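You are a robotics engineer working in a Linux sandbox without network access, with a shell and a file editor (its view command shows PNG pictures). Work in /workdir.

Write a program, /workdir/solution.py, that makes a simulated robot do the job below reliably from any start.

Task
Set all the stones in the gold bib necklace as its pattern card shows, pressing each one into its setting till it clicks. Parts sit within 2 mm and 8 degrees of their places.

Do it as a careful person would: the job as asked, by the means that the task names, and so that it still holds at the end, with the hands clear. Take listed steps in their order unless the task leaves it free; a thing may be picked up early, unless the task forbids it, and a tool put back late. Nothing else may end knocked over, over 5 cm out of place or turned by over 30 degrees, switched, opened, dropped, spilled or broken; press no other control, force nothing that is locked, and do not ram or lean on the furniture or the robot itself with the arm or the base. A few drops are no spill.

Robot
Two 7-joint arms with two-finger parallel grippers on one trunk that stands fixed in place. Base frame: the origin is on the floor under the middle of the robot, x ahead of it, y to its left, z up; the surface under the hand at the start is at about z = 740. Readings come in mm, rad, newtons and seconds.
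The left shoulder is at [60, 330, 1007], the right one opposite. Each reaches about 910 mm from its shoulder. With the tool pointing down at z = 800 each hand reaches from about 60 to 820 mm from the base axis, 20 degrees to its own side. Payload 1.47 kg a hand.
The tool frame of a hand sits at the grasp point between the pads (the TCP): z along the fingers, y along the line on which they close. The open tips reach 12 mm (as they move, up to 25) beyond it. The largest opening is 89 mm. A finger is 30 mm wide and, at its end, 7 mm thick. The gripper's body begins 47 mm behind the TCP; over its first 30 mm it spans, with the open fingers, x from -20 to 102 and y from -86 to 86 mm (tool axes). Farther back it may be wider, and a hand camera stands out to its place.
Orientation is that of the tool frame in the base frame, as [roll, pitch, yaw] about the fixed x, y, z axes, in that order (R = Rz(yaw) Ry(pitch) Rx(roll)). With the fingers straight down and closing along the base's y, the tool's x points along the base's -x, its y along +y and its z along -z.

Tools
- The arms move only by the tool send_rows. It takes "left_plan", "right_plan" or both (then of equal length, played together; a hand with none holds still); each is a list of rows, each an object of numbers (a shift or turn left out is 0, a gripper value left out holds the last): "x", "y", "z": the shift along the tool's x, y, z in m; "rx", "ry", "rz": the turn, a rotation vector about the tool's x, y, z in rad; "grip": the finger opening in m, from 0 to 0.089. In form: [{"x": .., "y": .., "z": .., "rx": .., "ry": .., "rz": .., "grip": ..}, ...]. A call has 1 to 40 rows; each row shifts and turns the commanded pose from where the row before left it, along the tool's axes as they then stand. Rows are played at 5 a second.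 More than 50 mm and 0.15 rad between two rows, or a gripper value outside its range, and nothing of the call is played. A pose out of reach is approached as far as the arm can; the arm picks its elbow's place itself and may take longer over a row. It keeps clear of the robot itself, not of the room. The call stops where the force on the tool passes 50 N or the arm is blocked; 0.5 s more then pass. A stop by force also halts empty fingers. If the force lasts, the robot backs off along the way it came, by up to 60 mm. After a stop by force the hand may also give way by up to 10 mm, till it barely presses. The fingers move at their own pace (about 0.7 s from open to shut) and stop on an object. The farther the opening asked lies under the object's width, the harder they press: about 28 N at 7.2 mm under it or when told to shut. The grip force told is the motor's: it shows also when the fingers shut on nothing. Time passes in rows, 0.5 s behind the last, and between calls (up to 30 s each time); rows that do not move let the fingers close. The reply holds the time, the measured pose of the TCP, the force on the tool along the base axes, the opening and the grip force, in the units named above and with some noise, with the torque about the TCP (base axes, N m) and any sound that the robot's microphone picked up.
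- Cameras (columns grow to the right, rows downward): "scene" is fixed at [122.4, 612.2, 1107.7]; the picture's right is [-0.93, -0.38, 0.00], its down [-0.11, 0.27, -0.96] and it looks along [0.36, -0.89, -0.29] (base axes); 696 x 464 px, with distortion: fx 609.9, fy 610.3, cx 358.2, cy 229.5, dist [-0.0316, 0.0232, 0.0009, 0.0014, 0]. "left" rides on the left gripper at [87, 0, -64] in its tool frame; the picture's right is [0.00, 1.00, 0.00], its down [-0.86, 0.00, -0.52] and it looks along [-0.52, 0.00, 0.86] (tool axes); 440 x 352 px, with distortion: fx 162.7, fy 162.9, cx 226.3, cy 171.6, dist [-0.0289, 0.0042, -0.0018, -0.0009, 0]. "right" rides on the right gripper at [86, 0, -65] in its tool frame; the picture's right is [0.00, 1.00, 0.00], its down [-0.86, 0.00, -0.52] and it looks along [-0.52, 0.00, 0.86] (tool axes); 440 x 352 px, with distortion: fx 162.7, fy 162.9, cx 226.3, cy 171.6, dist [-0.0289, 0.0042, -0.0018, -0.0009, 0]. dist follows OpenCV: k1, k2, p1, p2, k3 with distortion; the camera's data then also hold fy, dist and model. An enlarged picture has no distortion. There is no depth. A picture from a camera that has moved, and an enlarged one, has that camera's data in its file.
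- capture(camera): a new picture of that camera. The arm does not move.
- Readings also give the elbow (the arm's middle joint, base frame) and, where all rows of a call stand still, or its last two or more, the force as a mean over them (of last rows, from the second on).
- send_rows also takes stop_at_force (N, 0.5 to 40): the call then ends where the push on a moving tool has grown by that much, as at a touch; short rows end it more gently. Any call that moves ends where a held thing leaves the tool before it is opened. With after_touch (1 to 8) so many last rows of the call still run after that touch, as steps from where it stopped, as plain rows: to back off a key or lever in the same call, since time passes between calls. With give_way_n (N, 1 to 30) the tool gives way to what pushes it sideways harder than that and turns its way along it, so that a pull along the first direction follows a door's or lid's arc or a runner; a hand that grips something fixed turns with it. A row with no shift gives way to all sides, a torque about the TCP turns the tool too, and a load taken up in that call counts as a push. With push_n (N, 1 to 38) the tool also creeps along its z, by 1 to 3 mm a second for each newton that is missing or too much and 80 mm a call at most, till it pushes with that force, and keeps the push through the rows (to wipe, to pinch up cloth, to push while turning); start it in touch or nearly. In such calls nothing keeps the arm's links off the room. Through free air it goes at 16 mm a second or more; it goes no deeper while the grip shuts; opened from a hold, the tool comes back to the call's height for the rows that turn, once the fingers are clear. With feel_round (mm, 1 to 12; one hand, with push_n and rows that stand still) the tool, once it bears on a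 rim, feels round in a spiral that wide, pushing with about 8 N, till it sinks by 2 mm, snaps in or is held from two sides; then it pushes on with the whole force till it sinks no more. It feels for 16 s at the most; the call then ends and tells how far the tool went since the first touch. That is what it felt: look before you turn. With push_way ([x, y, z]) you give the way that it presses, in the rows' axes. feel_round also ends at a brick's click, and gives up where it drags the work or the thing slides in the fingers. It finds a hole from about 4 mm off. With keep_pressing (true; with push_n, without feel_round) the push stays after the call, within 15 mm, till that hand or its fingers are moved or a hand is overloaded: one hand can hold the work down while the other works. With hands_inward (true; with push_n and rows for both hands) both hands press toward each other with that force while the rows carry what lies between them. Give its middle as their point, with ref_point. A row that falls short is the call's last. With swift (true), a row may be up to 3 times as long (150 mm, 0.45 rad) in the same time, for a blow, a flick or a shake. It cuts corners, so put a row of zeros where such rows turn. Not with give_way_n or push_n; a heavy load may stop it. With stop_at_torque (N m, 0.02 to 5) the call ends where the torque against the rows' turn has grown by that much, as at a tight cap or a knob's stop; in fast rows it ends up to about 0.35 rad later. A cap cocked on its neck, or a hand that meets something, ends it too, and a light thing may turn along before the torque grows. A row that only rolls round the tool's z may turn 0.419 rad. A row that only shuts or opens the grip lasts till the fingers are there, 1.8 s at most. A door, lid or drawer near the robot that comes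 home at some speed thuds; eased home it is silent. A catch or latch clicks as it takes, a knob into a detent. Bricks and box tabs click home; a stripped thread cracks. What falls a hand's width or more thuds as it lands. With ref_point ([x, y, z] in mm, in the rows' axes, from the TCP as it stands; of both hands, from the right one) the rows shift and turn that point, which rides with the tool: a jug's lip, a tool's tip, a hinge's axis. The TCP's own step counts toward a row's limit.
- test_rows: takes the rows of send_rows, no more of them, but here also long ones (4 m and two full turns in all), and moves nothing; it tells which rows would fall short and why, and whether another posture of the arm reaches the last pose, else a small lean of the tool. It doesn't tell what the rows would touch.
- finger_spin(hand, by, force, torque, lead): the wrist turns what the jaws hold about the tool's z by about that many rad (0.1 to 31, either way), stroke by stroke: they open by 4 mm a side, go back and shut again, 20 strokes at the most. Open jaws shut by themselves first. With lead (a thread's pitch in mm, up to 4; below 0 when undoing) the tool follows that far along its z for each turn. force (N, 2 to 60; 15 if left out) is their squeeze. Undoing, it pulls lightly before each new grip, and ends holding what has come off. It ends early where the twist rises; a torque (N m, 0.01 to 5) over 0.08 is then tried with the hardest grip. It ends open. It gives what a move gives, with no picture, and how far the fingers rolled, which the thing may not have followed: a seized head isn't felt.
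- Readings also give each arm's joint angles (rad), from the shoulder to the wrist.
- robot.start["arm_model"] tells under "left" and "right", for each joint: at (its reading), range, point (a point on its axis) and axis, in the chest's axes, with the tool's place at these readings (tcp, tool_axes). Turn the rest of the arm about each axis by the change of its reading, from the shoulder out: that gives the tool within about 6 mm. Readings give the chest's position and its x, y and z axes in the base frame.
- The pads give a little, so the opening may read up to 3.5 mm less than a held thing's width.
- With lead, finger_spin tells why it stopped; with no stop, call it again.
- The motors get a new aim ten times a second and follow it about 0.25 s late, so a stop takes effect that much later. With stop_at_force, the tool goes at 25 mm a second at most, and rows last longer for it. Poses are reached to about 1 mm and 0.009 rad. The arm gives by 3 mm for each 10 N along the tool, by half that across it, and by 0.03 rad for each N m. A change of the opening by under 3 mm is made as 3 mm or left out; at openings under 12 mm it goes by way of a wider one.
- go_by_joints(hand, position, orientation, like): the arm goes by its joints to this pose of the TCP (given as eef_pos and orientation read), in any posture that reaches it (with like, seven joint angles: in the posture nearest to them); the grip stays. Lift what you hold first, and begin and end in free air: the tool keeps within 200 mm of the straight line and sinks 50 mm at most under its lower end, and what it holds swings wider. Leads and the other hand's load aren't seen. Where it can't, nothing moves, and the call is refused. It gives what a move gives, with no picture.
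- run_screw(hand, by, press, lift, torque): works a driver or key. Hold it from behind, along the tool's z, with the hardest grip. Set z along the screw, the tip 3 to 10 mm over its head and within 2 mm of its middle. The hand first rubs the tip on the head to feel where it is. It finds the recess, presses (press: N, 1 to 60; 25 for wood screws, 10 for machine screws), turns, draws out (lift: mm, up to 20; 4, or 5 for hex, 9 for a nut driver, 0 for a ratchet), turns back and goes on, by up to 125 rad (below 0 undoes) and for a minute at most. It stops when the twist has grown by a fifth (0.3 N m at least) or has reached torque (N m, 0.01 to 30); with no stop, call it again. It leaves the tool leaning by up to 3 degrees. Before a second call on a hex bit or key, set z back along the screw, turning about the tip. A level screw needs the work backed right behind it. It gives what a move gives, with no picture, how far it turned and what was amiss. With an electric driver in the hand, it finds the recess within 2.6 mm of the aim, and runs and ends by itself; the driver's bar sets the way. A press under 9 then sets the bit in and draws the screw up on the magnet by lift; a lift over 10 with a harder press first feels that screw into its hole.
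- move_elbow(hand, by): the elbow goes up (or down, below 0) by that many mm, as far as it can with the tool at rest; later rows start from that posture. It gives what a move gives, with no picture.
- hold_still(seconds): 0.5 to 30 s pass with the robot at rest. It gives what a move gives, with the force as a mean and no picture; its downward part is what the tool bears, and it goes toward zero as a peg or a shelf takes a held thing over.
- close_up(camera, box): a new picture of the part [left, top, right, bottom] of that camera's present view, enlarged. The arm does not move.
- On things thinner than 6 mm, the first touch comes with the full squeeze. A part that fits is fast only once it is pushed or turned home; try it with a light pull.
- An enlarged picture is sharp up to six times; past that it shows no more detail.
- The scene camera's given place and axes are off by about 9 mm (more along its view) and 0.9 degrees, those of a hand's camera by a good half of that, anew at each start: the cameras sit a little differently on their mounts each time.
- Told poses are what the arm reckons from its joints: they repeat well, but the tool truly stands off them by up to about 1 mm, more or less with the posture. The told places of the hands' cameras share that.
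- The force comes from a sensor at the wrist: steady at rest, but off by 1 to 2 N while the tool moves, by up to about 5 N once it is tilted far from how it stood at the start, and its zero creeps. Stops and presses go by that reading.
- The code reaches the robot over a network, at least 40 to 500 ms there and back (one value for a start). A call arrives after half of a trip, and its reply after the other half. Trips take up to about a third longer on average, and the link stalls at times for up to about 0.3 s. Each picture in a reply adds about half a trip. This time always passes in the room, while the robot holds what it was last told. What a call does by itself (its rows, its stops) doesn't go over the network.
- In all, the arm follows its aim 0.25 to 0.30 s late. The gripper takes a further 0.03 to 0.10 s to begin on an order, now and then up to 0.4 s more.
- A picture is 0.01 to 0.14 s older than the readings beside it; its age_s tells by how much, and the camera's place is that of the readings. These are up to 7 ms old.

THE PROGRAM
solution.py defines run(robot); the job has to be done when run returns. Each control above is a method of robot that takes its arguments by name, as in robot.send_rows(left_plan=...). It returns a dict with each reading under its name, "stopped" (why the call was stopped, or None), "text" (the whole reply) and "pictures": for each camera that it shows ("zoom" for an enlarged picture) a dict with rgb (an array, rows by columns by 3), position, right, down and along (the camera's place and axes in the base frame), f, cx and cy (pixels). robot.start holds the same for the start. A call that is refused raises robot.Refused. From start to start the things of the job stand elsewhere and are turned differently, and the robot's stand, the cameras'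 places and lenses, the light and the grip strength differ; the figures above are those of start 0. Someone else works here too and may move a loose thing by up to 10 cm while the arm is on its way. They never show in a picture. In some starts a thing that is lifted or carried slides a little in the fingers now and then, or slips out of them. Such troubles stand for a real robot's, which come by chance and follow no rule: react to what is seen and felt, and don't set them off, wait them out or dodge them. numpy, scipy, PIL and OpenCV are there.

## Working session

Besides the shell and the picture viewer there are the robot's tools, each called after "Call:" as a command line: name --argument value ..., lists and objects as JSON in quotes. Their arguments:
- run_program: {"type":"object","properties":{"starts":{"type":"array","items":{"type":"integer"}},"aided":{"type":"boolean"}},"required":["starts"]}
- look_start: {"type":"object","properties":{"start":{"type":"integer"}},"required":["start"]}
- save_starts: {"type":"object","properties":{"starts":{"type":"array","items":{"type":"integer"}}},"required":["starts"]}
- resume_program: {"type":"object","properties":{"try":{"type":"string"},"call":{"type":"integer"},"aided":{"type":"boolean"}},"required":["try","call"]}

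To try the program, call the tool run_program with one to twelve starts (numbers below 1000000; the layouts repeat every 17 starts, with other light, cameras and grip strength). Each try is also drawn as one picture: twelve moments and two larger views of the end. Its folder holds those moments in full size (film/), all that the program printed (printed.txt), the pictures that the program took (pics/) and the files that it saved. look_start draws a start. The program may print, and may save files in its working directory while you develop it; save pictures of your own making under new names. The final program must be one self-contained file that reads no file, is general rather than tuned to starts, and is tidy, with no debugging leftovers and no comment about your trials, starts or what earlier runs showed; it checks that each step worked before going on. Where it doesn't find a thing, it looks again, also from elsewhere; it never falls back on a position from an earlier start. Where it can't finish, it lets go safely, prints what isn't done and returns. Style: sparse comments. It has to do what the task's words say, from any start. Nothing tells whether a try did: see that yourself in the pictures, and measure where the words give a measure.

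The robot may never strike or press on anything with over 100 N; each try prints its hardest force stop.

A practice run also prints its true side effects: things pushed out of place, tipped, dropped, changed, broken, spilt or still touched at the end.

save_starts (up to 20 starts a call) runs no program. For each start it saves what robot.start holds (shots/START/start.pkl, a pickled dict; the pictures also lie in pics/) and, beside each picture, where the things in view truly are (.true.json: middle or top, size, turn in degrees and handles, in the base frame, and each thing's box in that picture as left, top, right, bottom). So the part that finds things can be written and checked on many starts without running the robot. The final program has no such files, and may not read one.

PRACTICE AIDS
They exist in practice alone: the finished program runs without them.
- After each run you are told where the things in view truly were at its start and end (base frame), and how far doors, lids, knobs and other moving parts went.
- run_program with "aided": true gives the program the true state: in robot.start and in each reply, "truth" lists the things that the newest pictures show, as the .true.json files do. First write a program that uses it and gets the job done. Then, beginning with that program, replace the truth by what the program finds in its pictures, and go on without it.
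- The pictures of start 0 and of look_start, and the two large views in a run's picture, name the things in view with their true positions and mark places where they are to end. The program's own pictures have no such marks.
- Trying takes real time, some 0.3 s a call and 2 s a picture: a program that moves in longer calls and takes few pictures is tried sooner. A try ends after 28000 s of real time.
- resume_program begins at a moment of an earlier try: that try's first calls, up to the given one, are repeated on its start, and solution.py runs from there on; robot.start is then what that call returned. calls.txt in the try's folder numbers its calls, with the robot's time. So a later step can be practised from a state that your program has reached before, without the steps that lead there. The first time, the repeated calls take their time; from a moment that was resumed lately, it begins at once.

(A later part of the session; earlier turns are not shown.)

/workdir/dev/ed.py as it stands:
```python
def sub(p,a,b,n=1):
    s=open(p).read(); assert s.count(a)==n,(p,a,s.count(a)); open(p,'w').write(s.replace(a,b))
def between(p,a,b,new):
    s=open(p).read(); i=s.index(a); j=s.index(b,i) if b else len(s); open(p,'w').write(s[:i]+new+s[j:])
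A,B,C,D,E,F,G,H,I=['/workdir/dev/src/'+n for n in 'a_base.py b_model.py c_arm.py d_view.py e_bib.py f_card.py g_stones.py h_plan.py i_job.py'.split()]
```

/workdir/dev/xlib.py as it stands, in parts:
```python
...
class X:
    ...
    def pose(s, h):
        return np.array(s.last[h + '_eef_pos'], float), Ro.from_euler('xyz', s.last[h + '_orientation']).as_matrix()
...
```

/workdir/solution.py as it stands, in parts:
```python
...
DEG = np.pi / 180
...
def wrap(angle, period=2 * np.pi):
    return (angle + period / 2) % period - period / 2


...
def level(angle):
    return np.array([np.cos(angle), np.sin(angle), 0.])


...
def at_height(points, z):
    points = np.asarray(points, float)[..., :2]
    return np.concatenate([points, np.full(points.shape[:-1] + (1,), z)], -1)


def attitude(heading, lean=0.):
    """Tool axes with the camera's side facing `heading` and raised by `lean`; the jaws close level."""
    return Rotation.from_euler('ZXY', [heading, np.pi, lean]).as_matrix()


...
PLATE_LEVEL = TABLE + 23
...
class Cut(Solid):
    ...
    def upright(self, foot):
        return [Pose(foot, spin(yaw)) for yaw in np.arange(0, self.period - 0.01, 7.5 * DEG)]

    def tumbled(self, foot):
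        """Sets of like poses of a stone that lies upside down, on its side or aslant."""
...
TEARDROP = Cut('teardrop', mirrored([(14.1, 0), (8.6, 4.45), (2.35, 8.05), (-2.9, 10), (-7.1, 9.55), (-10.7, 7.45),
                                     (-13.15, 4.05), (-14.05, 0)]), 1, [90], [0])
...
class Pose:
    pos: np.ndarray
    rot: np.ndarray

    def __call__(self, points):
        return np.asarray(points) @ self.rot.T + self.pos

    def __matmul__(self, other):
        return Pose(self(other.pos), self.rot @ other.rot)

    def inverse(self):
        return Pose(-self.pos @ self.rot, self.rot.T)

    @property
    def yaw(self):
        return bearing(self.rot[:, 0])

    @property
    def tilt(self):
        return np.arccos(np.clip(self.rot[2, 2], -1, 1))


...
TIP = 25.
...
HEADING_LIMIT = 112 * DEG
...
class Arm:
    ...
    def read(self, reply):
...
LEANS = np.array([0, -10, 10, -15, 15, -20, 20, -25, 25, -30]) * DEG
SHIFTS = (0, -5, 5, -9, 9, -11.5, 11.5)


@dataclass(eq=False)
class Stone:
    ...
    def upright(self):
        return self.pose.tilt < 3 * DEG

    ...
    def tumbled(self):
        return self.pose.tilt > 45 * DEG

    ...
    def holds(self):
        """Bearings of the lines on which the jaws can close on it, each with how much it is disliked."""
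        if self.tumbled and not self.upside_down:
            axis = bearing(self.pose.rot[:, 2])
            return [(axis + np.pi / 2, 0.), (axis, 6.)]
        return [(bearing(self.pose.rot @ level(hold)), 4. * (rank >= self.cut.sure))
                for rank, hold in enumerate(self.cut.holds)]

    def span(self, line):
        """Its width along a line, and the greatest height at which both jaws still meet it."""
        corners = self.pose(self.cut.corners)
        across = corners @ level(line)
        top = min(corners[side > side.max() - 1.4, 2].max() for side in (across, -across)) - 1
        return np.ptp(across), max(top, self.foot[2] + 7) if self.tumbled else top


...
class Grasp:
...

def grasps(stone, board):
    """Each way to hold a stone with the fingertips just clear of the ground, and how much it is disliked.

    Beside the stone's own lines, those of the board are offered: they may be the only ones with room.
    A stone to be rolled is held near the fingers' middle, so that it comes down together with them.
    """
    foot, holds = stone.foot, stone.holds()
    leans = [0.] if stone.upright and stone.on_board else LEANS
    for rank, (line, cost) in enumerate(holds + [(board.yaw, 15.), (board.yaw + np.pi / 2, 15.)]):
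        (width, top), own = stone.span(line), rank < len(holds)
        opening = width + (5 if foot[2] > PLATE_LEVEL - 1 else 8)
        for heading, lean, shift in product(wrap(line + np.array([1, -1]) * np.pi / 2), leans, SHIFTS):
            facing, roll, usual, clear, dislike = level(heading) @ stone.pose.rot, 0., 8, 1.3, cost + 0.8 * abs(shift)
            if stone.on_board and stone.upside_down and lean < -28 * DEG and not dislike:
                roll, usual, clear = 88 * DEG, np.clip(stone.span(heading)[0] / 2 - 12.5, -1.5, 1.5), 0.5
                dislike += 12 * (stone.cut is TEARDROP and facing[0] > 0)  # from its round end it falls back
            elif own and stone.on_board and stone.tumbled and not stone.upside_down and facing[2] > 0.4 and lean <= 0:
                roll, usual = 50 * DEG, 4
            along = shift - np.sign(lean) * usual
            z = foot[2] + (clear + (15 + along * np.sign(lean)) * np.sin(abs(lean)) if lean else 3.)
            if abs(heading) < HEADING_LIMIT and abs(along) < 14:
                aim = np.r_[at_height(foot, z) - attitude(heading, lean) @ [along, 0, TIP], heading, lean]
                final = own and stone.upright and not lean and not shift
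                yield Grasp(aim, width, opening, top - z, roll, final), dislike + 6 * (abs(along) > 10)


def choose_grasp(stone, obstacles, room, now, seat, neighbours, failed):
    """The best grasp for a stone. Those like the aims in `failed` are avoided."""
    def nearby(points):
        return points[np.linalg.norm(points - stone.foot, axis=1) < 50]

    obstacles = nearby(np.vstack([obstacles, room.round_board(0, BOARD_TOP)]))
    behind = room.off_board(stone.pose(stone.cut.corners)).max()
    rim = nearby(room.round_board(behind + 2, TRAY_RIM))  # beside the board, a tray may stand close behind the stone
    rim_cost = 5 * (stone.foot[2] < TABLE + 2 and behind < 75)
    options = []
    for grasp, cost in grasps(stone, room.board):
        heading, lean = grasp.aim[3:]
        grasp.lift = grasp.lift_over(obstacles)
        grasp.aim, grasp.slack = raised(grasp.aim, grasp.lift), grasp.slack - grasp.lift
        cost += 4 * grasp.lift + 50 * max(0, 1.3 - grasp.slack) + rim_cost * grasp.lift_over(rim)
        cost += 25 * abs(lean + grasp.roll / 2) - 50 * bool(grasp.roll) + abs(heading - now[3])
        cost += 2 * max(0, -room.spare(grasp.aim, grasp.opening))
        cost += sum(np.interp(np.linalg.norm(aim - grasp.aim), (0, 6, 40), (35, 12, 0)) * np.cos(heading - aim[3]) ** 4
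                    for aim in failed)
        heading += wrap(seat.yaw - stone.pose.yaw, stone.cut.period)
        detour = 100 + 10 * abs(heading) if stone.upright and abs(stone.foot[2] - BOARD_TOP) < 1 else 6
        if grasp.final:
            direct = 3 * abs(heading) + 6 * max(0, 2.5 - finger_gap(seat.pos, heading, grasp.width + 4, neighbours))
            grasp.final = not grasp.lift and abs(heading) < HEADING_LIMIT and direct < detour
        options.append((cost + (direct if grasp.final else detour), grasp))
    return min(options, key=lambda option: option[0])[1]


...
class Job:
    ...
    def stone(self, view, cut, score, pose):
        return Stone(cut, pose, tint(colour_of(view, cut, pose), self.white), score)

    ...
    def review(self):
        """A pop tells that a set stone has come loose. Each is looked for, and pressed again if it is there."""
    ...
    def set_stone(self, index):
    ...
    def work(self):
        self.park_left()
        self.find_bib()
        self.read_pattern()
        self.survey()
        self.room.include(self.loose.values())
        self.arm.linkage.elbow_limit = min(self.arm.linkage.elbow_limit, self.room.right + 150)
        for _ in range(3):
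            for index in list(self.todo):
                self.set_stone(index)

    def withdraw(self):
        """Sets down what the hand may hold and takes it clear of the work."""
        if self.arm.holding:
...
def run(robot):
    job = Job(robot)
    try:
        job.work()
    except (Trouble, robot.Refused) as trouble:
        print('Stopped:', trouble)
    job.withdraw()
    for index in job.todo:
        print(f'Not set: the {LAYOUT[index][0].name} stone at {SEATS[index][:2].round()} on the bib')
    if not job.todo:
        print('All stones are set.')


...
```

Call:
run_program --starts '[163,150,147,37,139,144]'

```text
start 163: the program ran to its end; ended at 1457 s after 686 calls; force stops 0; side effects: none; picture: runs/019_start163/film.png
truly, at the start (base frame, mm): teardrop stone middle [494.0, -374.0, 750.0], turned -86.0 degrees; square stone middle [579.0, -8.0, 750.0], turned -95.0 degrees; hexagon stone middle [448.0, -428.0, 750.0], turned -86.0 degrees; oval stone middle [484.0, 50.0, 750.0], turned -95.0 degrees; oval stone middle [547.0, -420.0, 750.0], turned -86.0 degrees; round stone middle [530.0, -4.0, 750.0], turned -95.0 degrees; round stone middle [593.0, -366.0, 750.0], turned -86.0 degrees; round stone middle [444.0, -378.0, 750.0], turned -86.0 degrees; round stone middle [633.0, 38.0, 750.0], turned -95.0 degrees; square stone middle [583.0, 42.0, 750.0], turned -95.0 degrees; square stone middle [498.0, -424.0, 750.0], turned -86.0 degrees; round stone middle [543.0, -370.0, 750.0], turned -86.0 degrees; round stone middle [480.0, 0.0, 750.0], turned -95.0 degrees; stone tray middle [521.0, -397.0, 744.0], turned -86.0 degrees; winding handle middle [504.0, 135.0, 778.0], turned -90.0 degrees; yarn peg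 middle [552.0, 135.0, 801.0], turned -90.0 degrees
truly, at the end (base frame, mm): teardrop stone middle [516.0, -174.0, 769.0], turned -91.0 degrees; square stone middle [579.0, -8.0, 750.0], turned -95.0 degrees; hexagon stone middle [448.0, -428.0, 750.0], turned -86.0 degrees; oval stone middle [562.0, -136.0, 769.0], turned -96.0 degrees; oval stone middle [653.0, -199.0, 768.0], turned 105.0 degrees; round stone middle [530.0, -4.0, 750.0], turned -95.0 degrees; round stone middle [593.0, -366.0, 750.0], turned -86.0 degrees; round stone middle [444.0, -378.0, 750.0], turned -86.0 degrees; round stone middle [633.0, 38.0, 750.0], turned -95.0 degrees; square stone middle [584.0, 42.0, 750.0], turned -95.0 degrees; square stone middle [498.0, -424.0, 750.0], turned -86.0 degrees; round stone middle [544.0, -370.0, 750.0], turned -86.0 degrees; round stone middle [480.0, 1.0, 750.0], turned -95.0 degrees; bib necklace middle [618.0, -175.0, 763.0], turned -91.0 degrees; stone tray middle [557.0, 19.0, 744.0], turned -95.0 degrees; stone tray middle [521.0, -397.0, 744.0], turned -86.0 degrees
oval t179r t179R t146R t179r t179R t90R OK | t176R t90R OK | t176R t90R OK | t179r t179R t89R OK
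teardrop 
All stones are set.
calls 686 clock 1456.9 elbow y -353.1 -129.9 cpu 244

start 150: the program ran to its end; ended at 1209 s after 746 calls; force stops 0; side effects: none; picture: runs/019_start150/film.png
truly, at the start (base frame, mm): teardrop stone middle [498.0, -442.0, 750.0], turned -103.0 degrees; square stone middle [541.0, -111.0, 750.0], turned -89.0 degrees; hexagon stone middle [438.0, -479.0, 750.0], turned -103.0 degrees; oval stone middle [441.0, -63.0, 750.0], turned -89.0 degrees; oval stone middle [535.0, -502.0, 750.0], turned -103.0 degrees; round stone middle [491.0, -112.0, 750.0], turned -89.0 degrees; round stone middle [595.0, -464.0, 750.0], turned -103.0 degrees; round stone middle [449.0, -430.0, 750.0], turned -103.0 degrees; round stone middle [591.0, -60.0, 750.0], turned -89.0 degrees; square stone middle [541.0, -61.0, 750.0], turned -89.0 degrees; square stone middle [487.0, -490.0, 750.0], turned -103.0 degrees; round stone middle [547.0, -453.0, 750.0], turned -103.0 degrees; round stone middle [441.0, -113.0, 750.0], turned -89.0 degrees; yarn peg middle [552.0, 35.0, 801.0], turned -90.0 degrees; winding handle middle [504.0, 35.0, 778.0], turned -90.0 degrees; yarn peg middle [600.0, 35.0, 801.0], turned -90.0 degrees
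truly, at the end (base frame, mm): teardrop stone middle [515.0, -276.0, 769.0], turned -89.0 degrees; square stone middle [541.0, -111.0, 750.0], turned -89.0 degrees; hexagon stone middle [438.0, -479.0, 750.0], turned -103.0 degrees; oval stone middle [623.0, -264.0, 768.0], turned -5.0 degrees; oval stone middle [560.0, -237.0, 769.0], turned -89.0 degrees; round stone middle [491.0, -112.0, 750.0], turned -89.0 degrees; round stone middle [595.0, -464.0, 750.0], turned -103.0 degrees; round stone middle [449.0, -430.0, 750.0], turned -103.0 degrees; round stone middle [591.0, -60.0, 750.0], turned -89.0 degrees; square stone middle [541.0, -61.0, 750.0], turned -89.0 degrees; square stone middle [487.0, -490.0, 750.0], turned -103.0 degrees; round stone middle [547.0, -453.0, 750.0], turned -103.0 degrees; round stone middle [441.0, -113.0, 750.0], turned -89.0 degrees; bib necklace middle [616.0, -275.0, 763.0], turned -90.0 degrees; stone tray middle [516.0, -86.0, 744.0], turned -89.0 degrees; stone tray middle [517.0, -472.0, 744.0], turned -103.0 degrees
oval t179r t179R t91R OK | t180r t179R ? t0r OK
teardrop 
All stones are set.
calls 747 clock 1208.9 elbow y -384.0 -143.0 cpu 221

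start 147: the program ran to its end; ended at 1339 s after 699 calls; force stops 1, the hardest at 50 N; side effects: none; picture: runs/019_start147/film.png
truly, at the start (base frame, mm): teardrop stone middle [636.0, -362.0, 750.0], turned -95.0 degrees; square stone middle [568.0, -4.0, 750.0], turned -89.0 degrees; hexagon stone middle [581.0, -407.0, 750.0], turned -95.0 degrees; oval stone middle [467.0, 44.0, 750.0], turned -89.0 degrees; oval stone middle [681.0, -416.0, 750.0], turned -95.0 degrees; round stone middle [518.0, -5.0, 750.0], turned -89.0 degrees; round stone middle [735.0, -371.0, 750.0], turned -95.0 degrees; round stone middle [586.0, -357.0, 750.0], turned -95.0 degrees; round stone middle [617.0, 47.0, 750.0], turned -89.0 degrees; square stone middle [567.0, 46.0, 750.0], turned -89.0 degrees; square stone middle [631.0, -412.0, 750.0], turned -95.0 degrees; round stone middle [685.0, -367.0, 750.0], turned -95.0 degrees; round stone middle [468.0, -6.0, 750.0], turned -89.0 degrees; yarn peg middle [552.0, 135.0, 801.0], turned -90.0 degrees; winding handle middle [504.0, 135.0, 778.0], turned -90.0 degrees; yarn peg middle [600.0, 135.0, 801.0], turned -90.0 degrees
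truly, at the end (base frame, mm): teardrop stone middle [517.0, -174.0, 769.0], turned -90.0 degrees; square stone middle [568.0, -4.0, 750.0], turned -89.0 degrees; hexagon stone middle [581.0, -407.0, 750.0], turned -95.0 degrees; oval stone middle [563.0, -136.0, 769.0], turned -90.0 degrees; oval stone middle [681.0, -416.0, 750.0], turned -95.0 degrees; round stone middle [518.0, -5.0, 750.0], turned -89.0 degrees; round stone middle [735.0, -371.0, 750.0], turned -95.0 degrees; round stone middle [586.0, -357.0, 750.0], turned -95.0 degrees; round stone middle [618.0, 47.0, 750.0], turned -89.0 degrees; square stone middle [568.0, 46.0, 750.0], turned -89.0 degrees; square stone middle [631.0, -412.0, 750.0], turned -95.0 degrees; round stone middle [685.0, -367.0, 750.0], turned -95.0 degrees; round stone middle [468.0, -5.0, 750.0], turned -89.0 degrees; bib necklace middle [618.0, -175.0, 763.0], turned -90.0 degrees; stone tray middle [543.0, 21.0, 744.0], turned -89.0 degrees; stone tray middle [658.0, -389.0, 744.0], turned -95.0 degrees
oval t179r t179R t90R OK | t179r t179R t90R OK | t179r t179R t90R OK | t179r t179R t91R OK
teardrop t179R ? t90R OK | t179R t90R OK | t179R ? t90R OK
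All stones are set.
calls 700 clock 1338.8 elbow y -361.0 -128.0 cpu 265

start 37: the program ran to its end; ended at 1361 s after 642 calls; force stops 0; side effects: none; picture: runs/019_start37/film.png
truly, at the start (base frame, mm): teardrop stone middle [511.0, -434.0, 750.0], turned -92.0 degrees; square stone middle [524.0, -100.0, 750.0], turned -84.0 degrees; hexagon stone middle [460.0, -482.0, 750.0], turned -92.0 degrees; oval stone middle [420.0, -60.0, 750.0], turned -84.0 degrees; oval stone middle [559.0, -486.0, 750.0], turned -92.0 degrees; round stone middle [474.0, -105.0, 750.0], turned -84.0 degrees; round stone middle [611.0, -438.0, 750.0], turned -92.0 degrees; round stone middle [462.0, -432.0, 750.0], turned -92.0 degrees; round stone middle [569.0, -45.0, 750.0], turned -84.0 degrees; square stone middle [519.0, -50.0, 750.0], turned -84.0 degrees; square stone middle [510.0, -484.0, 750.0], turned -92.0 degrees; round stone middle [561.0, -436.0, 750.0], turned -92.0 degrees; round stone middle [425.0, -110.0, 750.0], turned -84.0 degrees; yarn peg middle [502.0, 35.0, 801.0], turned -90.0 degrees; yarn peg middle [550.0, 35.0, 801.0], turned -90.0 degrees; winding handle middle [454.0, 35.0, 778.0], turned -90.0 degrees
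truly, at the end (base frame, mm): teardrop stone middle [467.0, -275.0, 769.0], turned -90.0 degrees; square stone middle [524.0, -100.0, 750.0], turned -84.0 degrees; hexagon stone middle [460.0, -482.0, 750.0], turned -92.0 degrees; oval stone middle [513.0, -237.0, 769.0], turned -89.0 degrees; oval stone middle [560.0, -486.0, 750.0], turned -92.0 degrees; round stone middle [475.0, -105.0, 750.0], turned -84.0 degrees; round stone middle [612.0, -438.0, 750.0], turned -92.0 degrees; round stone middle [462.0, -432.0, 750.0], turned -92.0 degrees; round stone middle [569.0, -45.0, 750.0], turned -84.0 degrees; square stone middle [519.0, -50.0, 750.0], turned -84.0 degrees; square stone middle [510.0, -484.0, 750.0], turned -92.0 degrees; round stone middle [562.0, -436.0, 750.0], turned -92.0 degrees; round stone middle [425.0, -110.0, 750.0], turned -84.0 degrees; bib necklace middle [569.0, -275.0, 763.0], turned -90.0 degrees; stone tray middle [536.0, -460.0, 744.0], turned -92.0 degrees; stone tray middle [497.0, -78.0, 744.0], turned -84.0 degrees
oval t178R t91R OK | t177R t90R OK | t178R t147R t179R t90R OK | t178R t91R OK | t178R t147R t179R t90R OK
teardrop t179R slip t179R t90R OK | t179R t90R OK | t179R t90R OK | t179R t90R OK | t180R t90R OK
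All stones are set.
calls 643 clock 1361.2 elbow y -372.0 -144.3 cpu 224

start 139: the program ran to its end; ended at 1592 s after 766 calls; force stops 0; side effects: none; picture: runs/019_start139/film.png
truly, at the start (base frame, mm): teardrop stone middle [511.0, -434.0, 750.0], turned -92.0 degrees; square stone middle [524.0, -100.0, 750.0], turned -84.0 degrees; hexagon stone middle [460.0, -482.0, 750.0], turned -92.0 degrees; oval stone middle [420.0, -60.0, 750.0], turned -84.0 degrees; oval stone middle [559.0, -486.0, 750.0], turned -92.0 degrees; round stone middle [474.0, -105.0, 750.0], turned -84.0 degrees; round stone middle [611.0, -438.0, 750.0], turned -92.0 degrees; round stone middle [462.0, -432.0, 750.0], turned -92.0 degrees; round stone middle [569.0, -45.0, 750.0], turned -84.0 degrees; square stone middle [519.0, -50.0, 750.0], turned -84.0 degrees; square stone middle [510.0, -484.0, 750.0], turned -92.0 degrees; round stone middle [561.0, -436.0, 750.0], turned -92.0 degrees; round stone middle [425.0, -110.0, 750.0], turned -84.0 degrees; yarn peg middle [502.0, 35.0, 801.0], turned -90.0 degrees; yarn peg middle [550.0, 35.0, 801.0], turned -90.0 degrees; winding handle middle [454.0, 35.0, 778.0], turned -90.0 degrees
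truly, at the end (base frame, mm): teardrop stone middle [466.0, -275.0, 769.0], turned -90.0 degrees; square stone middle [524.0, -100.0, 750.0], turned -84.0 degrees; hexagon stone middle [460.0, -482.0, 750.0], turned -92.0 degrees; oval stone middle [420.0, -60.0, 750.0], turned -84.0 degrees; oval stone middle [512.0, -237.0, 769.0], turned -91.0 degrees; round stone middle [474.0, -105.0, 750.0], turned -84.0 degrees; round stone middle [611.0, -438.0, 750.0], turned -92.0 degrees; round stone middle [462.0, -432.0, 750.0], turned -92.0 degrees; round stone middle [569.0, -45.0, 750.0], turned -84.0 degrees; square stone middle [519.0, -50.0, 750.0], turned -84.0 degrees; square stone middle [510.0, -484.0, 750.0], turned -92.0 degrees; round stone middle [561.0, -436.0, 750.0], turned -92.0 degrees; round stone middle [425.0, -110.0, 750.0], turned -84.0 degrees; bib necklace middle [568.0, -274.0, 763.0], turned -90.0 degrees; stone tray middle [535.0, -460.0, 744.0], turned -92.0 degrees; stone tray middle [497.0, -77.0, 744.0], turned -84.0 degrees
oval t177R slip ? t179r t180R t91R OK | t177R t89R OK | t177R t145R t179R ? t90R OK | t177R t90R OK
teardrop t178R ? t90R OK | t179R ? t90R OK | t179R ? t179R t91R OK | t179R slip t91r t91R OK | t179R ? t90R OK
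All stones are set.
calls 767 clock 1591.5 elbow y -375.0 -138.9 cpu 341

start 144: the program ran to its end; ended at 1422 s after 624 calls; force stops 3, the hardest at 50 N; side effects: none; picture: runs/019_start144/film.png
truly, at the start (base frame, mm): teardrop stone middle [489.0, -344.0, 750.0], turned -101.0 degrees; square stone middle [539.0, -11.0, 750.0], turned -89.0 degrees; hexagon stone middle [431.0, -384.0, 750.0], turned -101.0 degrees; oval stone middle [439.0, 38.0, 750.0], turned -89.0 degrees; oval stone middle [529.0, -403.0, 750.0], turned -101.0 degrees; round stone middle [489.0, -12.0, 750.0], turned -89.0 degrees; round stone middle [587.0, -363.0, 750.0], turned -101.0 degrees; round stone middle [440.0, -335.0, 750.0], turned -101.0 degrees; round stone middle [589.0, 39.0, 750.0], turned -89.0 degrees; square stone middle [539.0, 39.0, 750.0], turned -89.0 degrees; square stone middle [480.0, -393.0, 750.0], turned -101.0 degrees; round stone middle [538.0, -354.0, 750.0], turned -101.0 degrees; round stone middle [439.0, -12.0, 750.0], turned -89.0 degrees; yarn peg middle [502.0, 135.0, 801.0], turned -90.0 degrees; winding handle middle [454.0, 135.0, 778.0], turned -90.0 degrees; yarn peg middle [550.0, 135.0, 801.0], turned -90.0 degrees
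truly, at the end (base frame, mm): teardrop stone middle [464.0, -176.0, 769.0], turned -90.0 degrees; square stone middle [539.0, -11.0, 750.0], turned -89.0 degrees; hexagon stone middle [431.0, -384.0, 750.0], turned -101.0 degrees; oval stone middle [439.0, 38.0, 750.0], turned -89.0 degrees; oval stone middle [510.0, -138.0, 769.0], turned -91.0 degrees; round stone middle [489.0, -12.0, 750.0], turned -89.0 degrees; round stone middle [588.0, -363.0, 750.0], turned -101.0 degrees; round stone middle [440.0, -335.0, 750.0], turned -101.0 degrees; round stone middle [589.0, 39.0, 750.0], turned -89.0 degrees; square stone middle [539.0, 39.0, 750.0], turned -89.0 degrees; square stone middle [480.0, -393.0, 750.0], turned -101.0 degrees; round stone middle [538.0, -354.0, 750.0], turned -101.0 degrees; round stone middle [439.0, -12.0, 750.0], turned -89.0 degrees; bib necklace middle [566.0, -176.0, 763.0], turned -90.0 degrees; stone tray middle [514.0, 14.0, 744.0], turned -89.0 degrees; stone tray middle [509.0, -374.0, 744.0], turned -101.0 degrees
oval t177R t90R OK | t178R t90R OK | t178R t91R OK | t178R t91R OK | t178R t91R OK | t177R t149R t179R t89R OK
teardrop t179R t91R OK | t179R t91R OK | t155R t90r t91R OK | t179R t91R OK | t179R t91R OK
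All stones are set.
calls 625 clock 1421.5 elbow y -338.9 -132.9 cpu 221
```

```bash
cd /workdir; for s in 147 144; do grep -v "  load\|swivel\|inspect" runs/019_start$s/notes.txt | grep -B3 -A2 "STOP.*50\|STOP.*force" | cut -c1-260; echo; done; grep -v "  load\|swivel\|inspect" runs/018_start147/notes.txt | grep -B3 -A2 "STOP.*force" | cut -c1-260
```

```text
[396 746s] STOP go_by_joints stopped (right hand): the held thing left the tool; the commanded pose is now the measured one
[401 756s] set down [ 640.2 -194.7  813.3] False
[405 763s] close teardrop 0.549 [ 630.12 -175.76  760.  ] [-12.35 -11.5   -0.  ] 0.000
[411 776s] STOP send_rows stopped in row 1 (right hand): the force on the tool passed its limit at 50 N (the readings are from after the stop); the commanded pose is now the measured one
[411 776s] picked [ 11.22 -30.  ] [1.02 1.28 8.05] -20.000 [12.    1.09 37.21] False 88.000 False 0.000 5.000
[418 786s] close teardrop 0.529 [ 625.66 -175.17  760.  ] [-4.46  0.59 -0.  ] 0.000

[352 774s] picked [ 79.35 -10.  ] [-0.06  0.44 -0.62] -0.050 [ 8.01  0.03 26.91] False 0.000 True 0.000 3.984
[355 782s] set down [ 590.8 -178.4  788. ] True
[359 787s] close teardrop 0.544 [ 591.24 -174.61  760.  ] [ 0.27  0.56 -0.  ] 0.000
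[362 798s] STOP send_rows stopped in row 1 (right hand): the force on the tool passed its limit at 50 N (the readings are from after the stop); the commanded pose is now the measured one
[362 798s] picked [-11.12 -30.  ] [ 1.79 -1.52  3.45] -2.400 [10.23 -1.04 33.21] False 88.000 True 0.000 5.000
[366 810s] set down [ 588.5 -193.3  787. ] True
--
[459 1032s] close teardrop 0.507 [ 586.1  -185.62  760.  ] [-2.01 -1.7  -0.  ] 0.000
[462 1044s] picked [ 29.6 -30. ] [3.66 1.77 7.05] -20.000 [ 9.98 -0.33 37.41] False 88.000 False 0.000 5.000
[466 1050s] close teardrop 0.523 [ 583.24 -187.85  760.  ] [-2.86 -2.23 -0.  ] 0.000
[469 1061s] STOP send_rows stopped in row 1 (right hand): the force on the tool passed its limit at 50 N (the readings are from after the stop); the commanded pose is now the measured one
[469 1061s] picked [ 30.46 -30.  ] [2.96 0.92 4.65] -20.000 [10.09 -0.69 34.7 ] False 88.000 False 0.000 5.000
[473 1067s] close teardrop 0.468 [ 575.2  -195.16  760.  ] [-8.04 -7.32 -0.  ] 0.000
[476 1078s] STOP send_rows stopped in row 1 (right hand): the force on the tool passed its limit at 50 N (the readings are from after the stop); the commanded pose is now the measured one
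[476 1078s] picked [ 40.11 -30.  ] [3.64 0.27 7.55] -20.000 [11.62 -2.53 37.15] False 88.000 False 0.000 5.000
[480 1084s] close teardrop 0.615 [ 572.68 -200.97  758.84] [-2.52 -5.8  -1.16] 156.785

[321 558s] floor 13.688
[322 559s] picked [ 90.17 -10.  ] [ 0.23 -0.47 14.79] 7.962 [ 9.36 -0.37 30.48] False 0.000 False 0.000 7.913
[326 563s] close teardrop 0.705 [508.79 -45.12 739.73] [-0.27 -0.02 -0.27] 177.884
[329 571s] STOP send_rows stopped in row 1 (right hand): the force on the tool passed its limit at 50 N (the readings are from after the stop); the commanded pose is now the measured one
[329 571s] picked [90.17 20.  ] [ 1.38 -0.69  6.09] -16.962 [ 0.74 -1.57 27.64] False 0.000 False 1.451 2.086
[338 580s] close teardrop 0.473 [564.37  27.3  743.67] [-0.46 -3.71 -0.33] 158.117
```

```bash
cd /workdir; cp -r dev/src dev/src_v19; cat > /tmp/e.py <<'EOF'
exec(open('/workdir/dev/ed.py').read())
between(H,'def grasps(stone, board):','def choose_grasp','''def righting(stone, heading, lean, shift):
    """How far the hand can roll a stone toward upright, and how far from the fingers' middle it takes it.

    A stone to be rolled is taken near the middle, so that it comes down together with the fingers.
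    """
    if stone.on_board and stone.upside_down and lean == LEANS.min() and not shift:
        return 88 * DEG, np.clip(stone.span(heading)[0] / 2 - 12.5, -1.5, 1.5)
    if stone.on_board and stone.on_side and lean <= 0 and stone.pose.rot[:, 2] @ level(heading) > 0.4:
        return 50 * DEG, 4.
    return 0., USUAL_OFFSET


def grasps(stone, board):
    """Each way to hold a stone with the fingertips just clear of the ground, and how much it is disliked.

    Beside the stone's own lines, those of the board are offered: they may be the only ones with room.
    """
    foot, holds = stone.foot, stone.holds()
    leans = [0.] if stone.upright and stone.on_board else LEANS
    for rank, (line, cost) in enumerate(holds + [(board.yaw, 15.), (board.yaw + np.pi / 2, 15.)]):
        width, top = stone.span(line)
        opening = width + (5 if foot[2] > PLATE_LEVEL - 1 else 8)
        for heading, lean, shift in product(wrap(line + np.array([1, -1]) * np.pi / 2), leans, SHIFTS):
            roll, offset = (0., USUAL_OFFSET) if cost else righting(stone, heading, lean, shift)
            along, flips = shift - np.sign(lean) * offset, roll > 60 * DEG
            if abs(heading) >= HEADING_LIMIT or abs(along) >= 14:
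                continue
            gap = 0.5 if flips else 1.3 if lean else 3.
            z = foot[2] + gap + (15 + along * np.sign(lean)) * np.sin(abs(lean))
            aim = np.r_[at_height(foot, z) - attitude(heading, lean) @ [along, 0, TIP], heading, lean]
            final = rank < len(holds) and stone.upright and not lean and not shift
            onto_round_end = flips and stone.cut is TEARDROP and stone.pose.rot[:, 0] @ level(heading) > 0
            yield (Grasp(aim, width, opening, top - z, roll, final),
                   cost + 0.8 * abs(shift) + 6 * (abs(along) > 10) + 12 * onto_round_end)


''')
sub(H,"SHIFTS = (0, -5, 5, -9, 9, -11.5, 11.5)\n","SHIFTS = (0, -5, 5, -9, 9, -11.5, 11.5)\nUSUAL_OFFSET = 8.  # a leaning hand takes a stone toward the fingers' lower corner\n")
sub(H,'''    @property
    def on_board(self):''','''    @property
    def on_side(self):
        return self.tumbled and not self.upside_down

    @property
    def on_board(self):''')
sub(H,"        if self.tumbled and not self.upside_down:\n","        if self.on_side:\n")
sub(I,'''            for index in list(self.todo):
                self.set_stone(index)
''','''            for index in list(self.todo):
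                self.set_stone(index)
            if self.arm.popped:
                self.review()
''')
sub(I,'''    except (Trouble, robot.Refused) as trouble:
        print('Stopped:', trouble)
''','''    except Exception as trouble:  # whatever went wrong, the hand has to let go and come clear
        print('Stopped:', repr(trouble))
''')
EOF
python3 /tmp/e.py
cat > dev/final.py <<'EOF'
"""Builds the final solution.py: the sources without the notes."""
import ast,glob,re
src='\n\n\n'.join(open(f).read().strip('\n') for f in sorted(glob.glob('/workdir/dev/src/*.py')))+'\n'
drop=set()
for n in ast.walk(ast.parse(src)):
    if (isinstance(n,ast.Expr) and isinstance(n.value,ast.Call) and getattr(n.value.func,'id','')=='note') or (isinstance(n,ast.Assign) and getattr(n.targets[0],'id','')=='note'):
        drop|=set(range(n.lineno,n.end_lineno+1))
out=''.join(l for i,l in enumerate(src.splitlines(True),1) if i not in drop)
ast.parse(out); assert not re.search(r'\bnote\b',out)
open('/workdir/solution.py','w').write(out)
names=re.findall(r'[A-Za-z_]\w*',out)
print(len(out.splitlines()),'lines; longest',max(map(len,out.splitlines())))
defs=set(re.findall(r'^\s*(?:def|class) (\w+)',out,re.M))|set(re.findall(r'\b([A-Z][A-Z_]+)\b',out))|set(re.findall(r'self\.(\w+)',out))
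print('used once:',[d for d in defs if names.count(d)<2])
EOF
cat > /tmp/cmp.py <<'EOF'
import glob,numpy as np
def load(d):
    ns={'__name__':'builtins'}; exec(''.join(open(f).read() for f in sorted(glob.glob(d+'/*.py'))),ns); return ns
a,b=load('/workdir/dev/src_v19'),load('/workdir/dev/src'); n=0
rng=np.random.default_rng(0)
for name in ('TEARDROP','OVAL','SMALL_ROUND','BIG_SQUARE','HEXAGON'):
  for z in (744,760,764.8):
    for k in range(14):
        out=[]; r=rng.random()
        for ns in (a,b):
            cut=ns[name]; foot=np.array([600.,-200,z]); sets=[cut.upright(foot)]+cut.tumbled(foot); P=sets[k if k<2 else int(r*977)%len(sets)]; pose=P[int(r*len(P))]
            out.append([np.r_[g.aim,g.width,g.opening,g.slack,g.roll,g.final,c] for g,c in ns['grasps'](ns['Stone'](cut,pose,0,0),ns['standing'](670,-200,763,0.02))])
        assert np.allclose(out[0],out[1]),(name,z,k); n+=1
print('same',n)
EOF
OMP_NUM_THREADS=1 python3 /tmp/cmp.py; python3 dev/final.py; python3 -m pyflakes solution.py; awk 'length>120{print FILENAME": "FNR": "length}' solution.py; grep -n "open(\|pickle\|import " solution.py
```

```text
same 210
1437 lines; longest 119
used once: ['ZXY', 'MOTION_HOMOGRAPHY', 'MORPH_ELLIPSE', '__call__', 'WARP_INVERSE_MAP', 'TM_CCOEFF_NORMED', '__matmul__', 'INTER_AREA', 'TM_CCORR', 'BORDER_REPLICATE']
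2:from dataclasses import dataclass
3:from itertools import product
5:import cv2
6:import numpy as np
7:from scipy import ndimage, optimize
8:from scipy.spatial.transform import Rotation
python3.13: No module named pyflakes
```

```bash
cd /workdir; OMP_NUM_THREADS=1 T=1 python3 dev/fake.py 3 16; python3 - <<'EOF'
import ast
t=ast.parse(open('/workdir/solution.py').read())
for f in ast.walk(t):
    if isinstance(f,ast.FunctionDef):
        st={n.id for n in ast.walk(f) if isinstance(n,ast.Name) and isinstance(n.ctx,ast.Store)}|{a.arg for a in f.args.args}
        ld={n.id for n in ast.walk(f) if isinstance(n,ast.Name) and isinstance(n.ctx,ast.Load)}
        if st-ld-{'_'}: print(f.name,st-ld-{'_'})
EOF
grep -n "#" solution.py | cut -c1-150; tail -45 solution.py; cp solution.py dev/final_a.py
```

```text
3 [ 620 -275] wall-limit -462 elbow -334.0 -357.0 -163.0 z 1197.0 swings 16 relays 15 lifts 0 miss 0.0 J 0.07 q4 1.76 cpu 7
16 [ 770 -225] wall-limit -412 elbow -325.0 -336.0 -137.0 z 1031.0 swings 5 relays 15 lifts 0 miss 0.0 J 0.11 q4 0.65 cpu 7
57:# ---------------------------------------------------------------- the parts
58:# The bib's frame: origin in the middle of the neck opening, x away from the pendant, z on the plate.
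156:# Cut, distance from the neck's middle and bearing. Those that the jaws can hold in fewest ways come first.
195:# ---------------------------------------------------------------- the arm
196:# An aim is [x, y, z, heading, lean] of the right hand.
329:        if abs(aims[0][3] - start[3]) > 0.14:  # so fast a roll needs a row to itself
371:            count = max(1, self.linkage.outlook(self.joints, rows)[0])  # the swing may not have come about
388:# ---------------------------------------------------------------- the hand camera
498:# ---------------------------------------------------------------- finding the bib
512:EDGE_GLOW = 0.28  # pixels by which a bright edge seems to stand out
597:# ---------------------------------------------------------------- reading the card
653:# ---------------------------------------------------------------- seeing stones
780:# ---------------------------------------------------------------- choosing grasps
786:USUAL_OFFSET = 8.  # a leaning hand takes a stone toward the fingers' lower corner
842:    slack: float  # how much higher than aimed the jaws would still hold
843:    roll: float  # by leaning this much more, the hand turns the stone's crown upward
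844:    final: bool  # the stone can go to its seat without being put down
845:    lift: float = 0.  # how far the aim was raised to clear what lies round the stone
963:    rim = nearby(room.round_board(behind + 2, TRAY_RIM))  # beside the board, a tray may stand close behind the stone
984:# ---------------------------------------------------------------- the job
1036:    # -- getting to know the bench
1098:    # -- finding the stones
1191:    # -- handling a stone
1266:        elif stone.tumbled:  # it is laid crosswise, since only a hand turned sideways has the room to roll it
1431:    except Exception as trouble:  # whatever went wrong, the hand has to let go and come clear
                return
            grasp = self.approach(index)
            hold = grasp and self.pick(index, grasp)
            if not hold:
                continue
            if not self.place(index, grasp, hold):
                del self.loose[index]
            elif self.in_setting(index) and self.inspect(index, 4) and self.in_setting(index) and self.press(index):
                del self.loose[index]
                self.todo.remove(index)
                return

    def work(self):
        self.park_left()
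        self.find_bib()
        self.read_pattern()
        self.survey()
        self.room.include(self.loose.values())
        self.arm.linkage.elbow_limit = min(self.arm.linkage.elbow_limit, self.room.right + 150)
        for _ in range(3):
            for index in list(self.todo):
                self.set_stone(index)
            if self.arm.popped:
                self.review()

    def withdraw(self):
        """Sets down what the hand may hold and takes it clear of the work."""
        if self.arm.holding:
            self.set_down()
        self.arm.move(self.lifted())
        if self.bib:
            self.travel(self.over_bib(-130, 0, 200, 31 * DEG))


def run(robot):
    job = Job(robot)
    try:
        job.work()
    except Exception as trouble:  # whatever went wrong, the hand has to let go and come clear
        print('Stopped:', repr(trouble))
    job.withdraw()
    for index in job.todo:
        print(f'Not set: the {LAYOUT[index][0].name} stone at {SEATS[index][:2].round()} on the bib')
    if not job.todo:
        print('All stones are set.')
```

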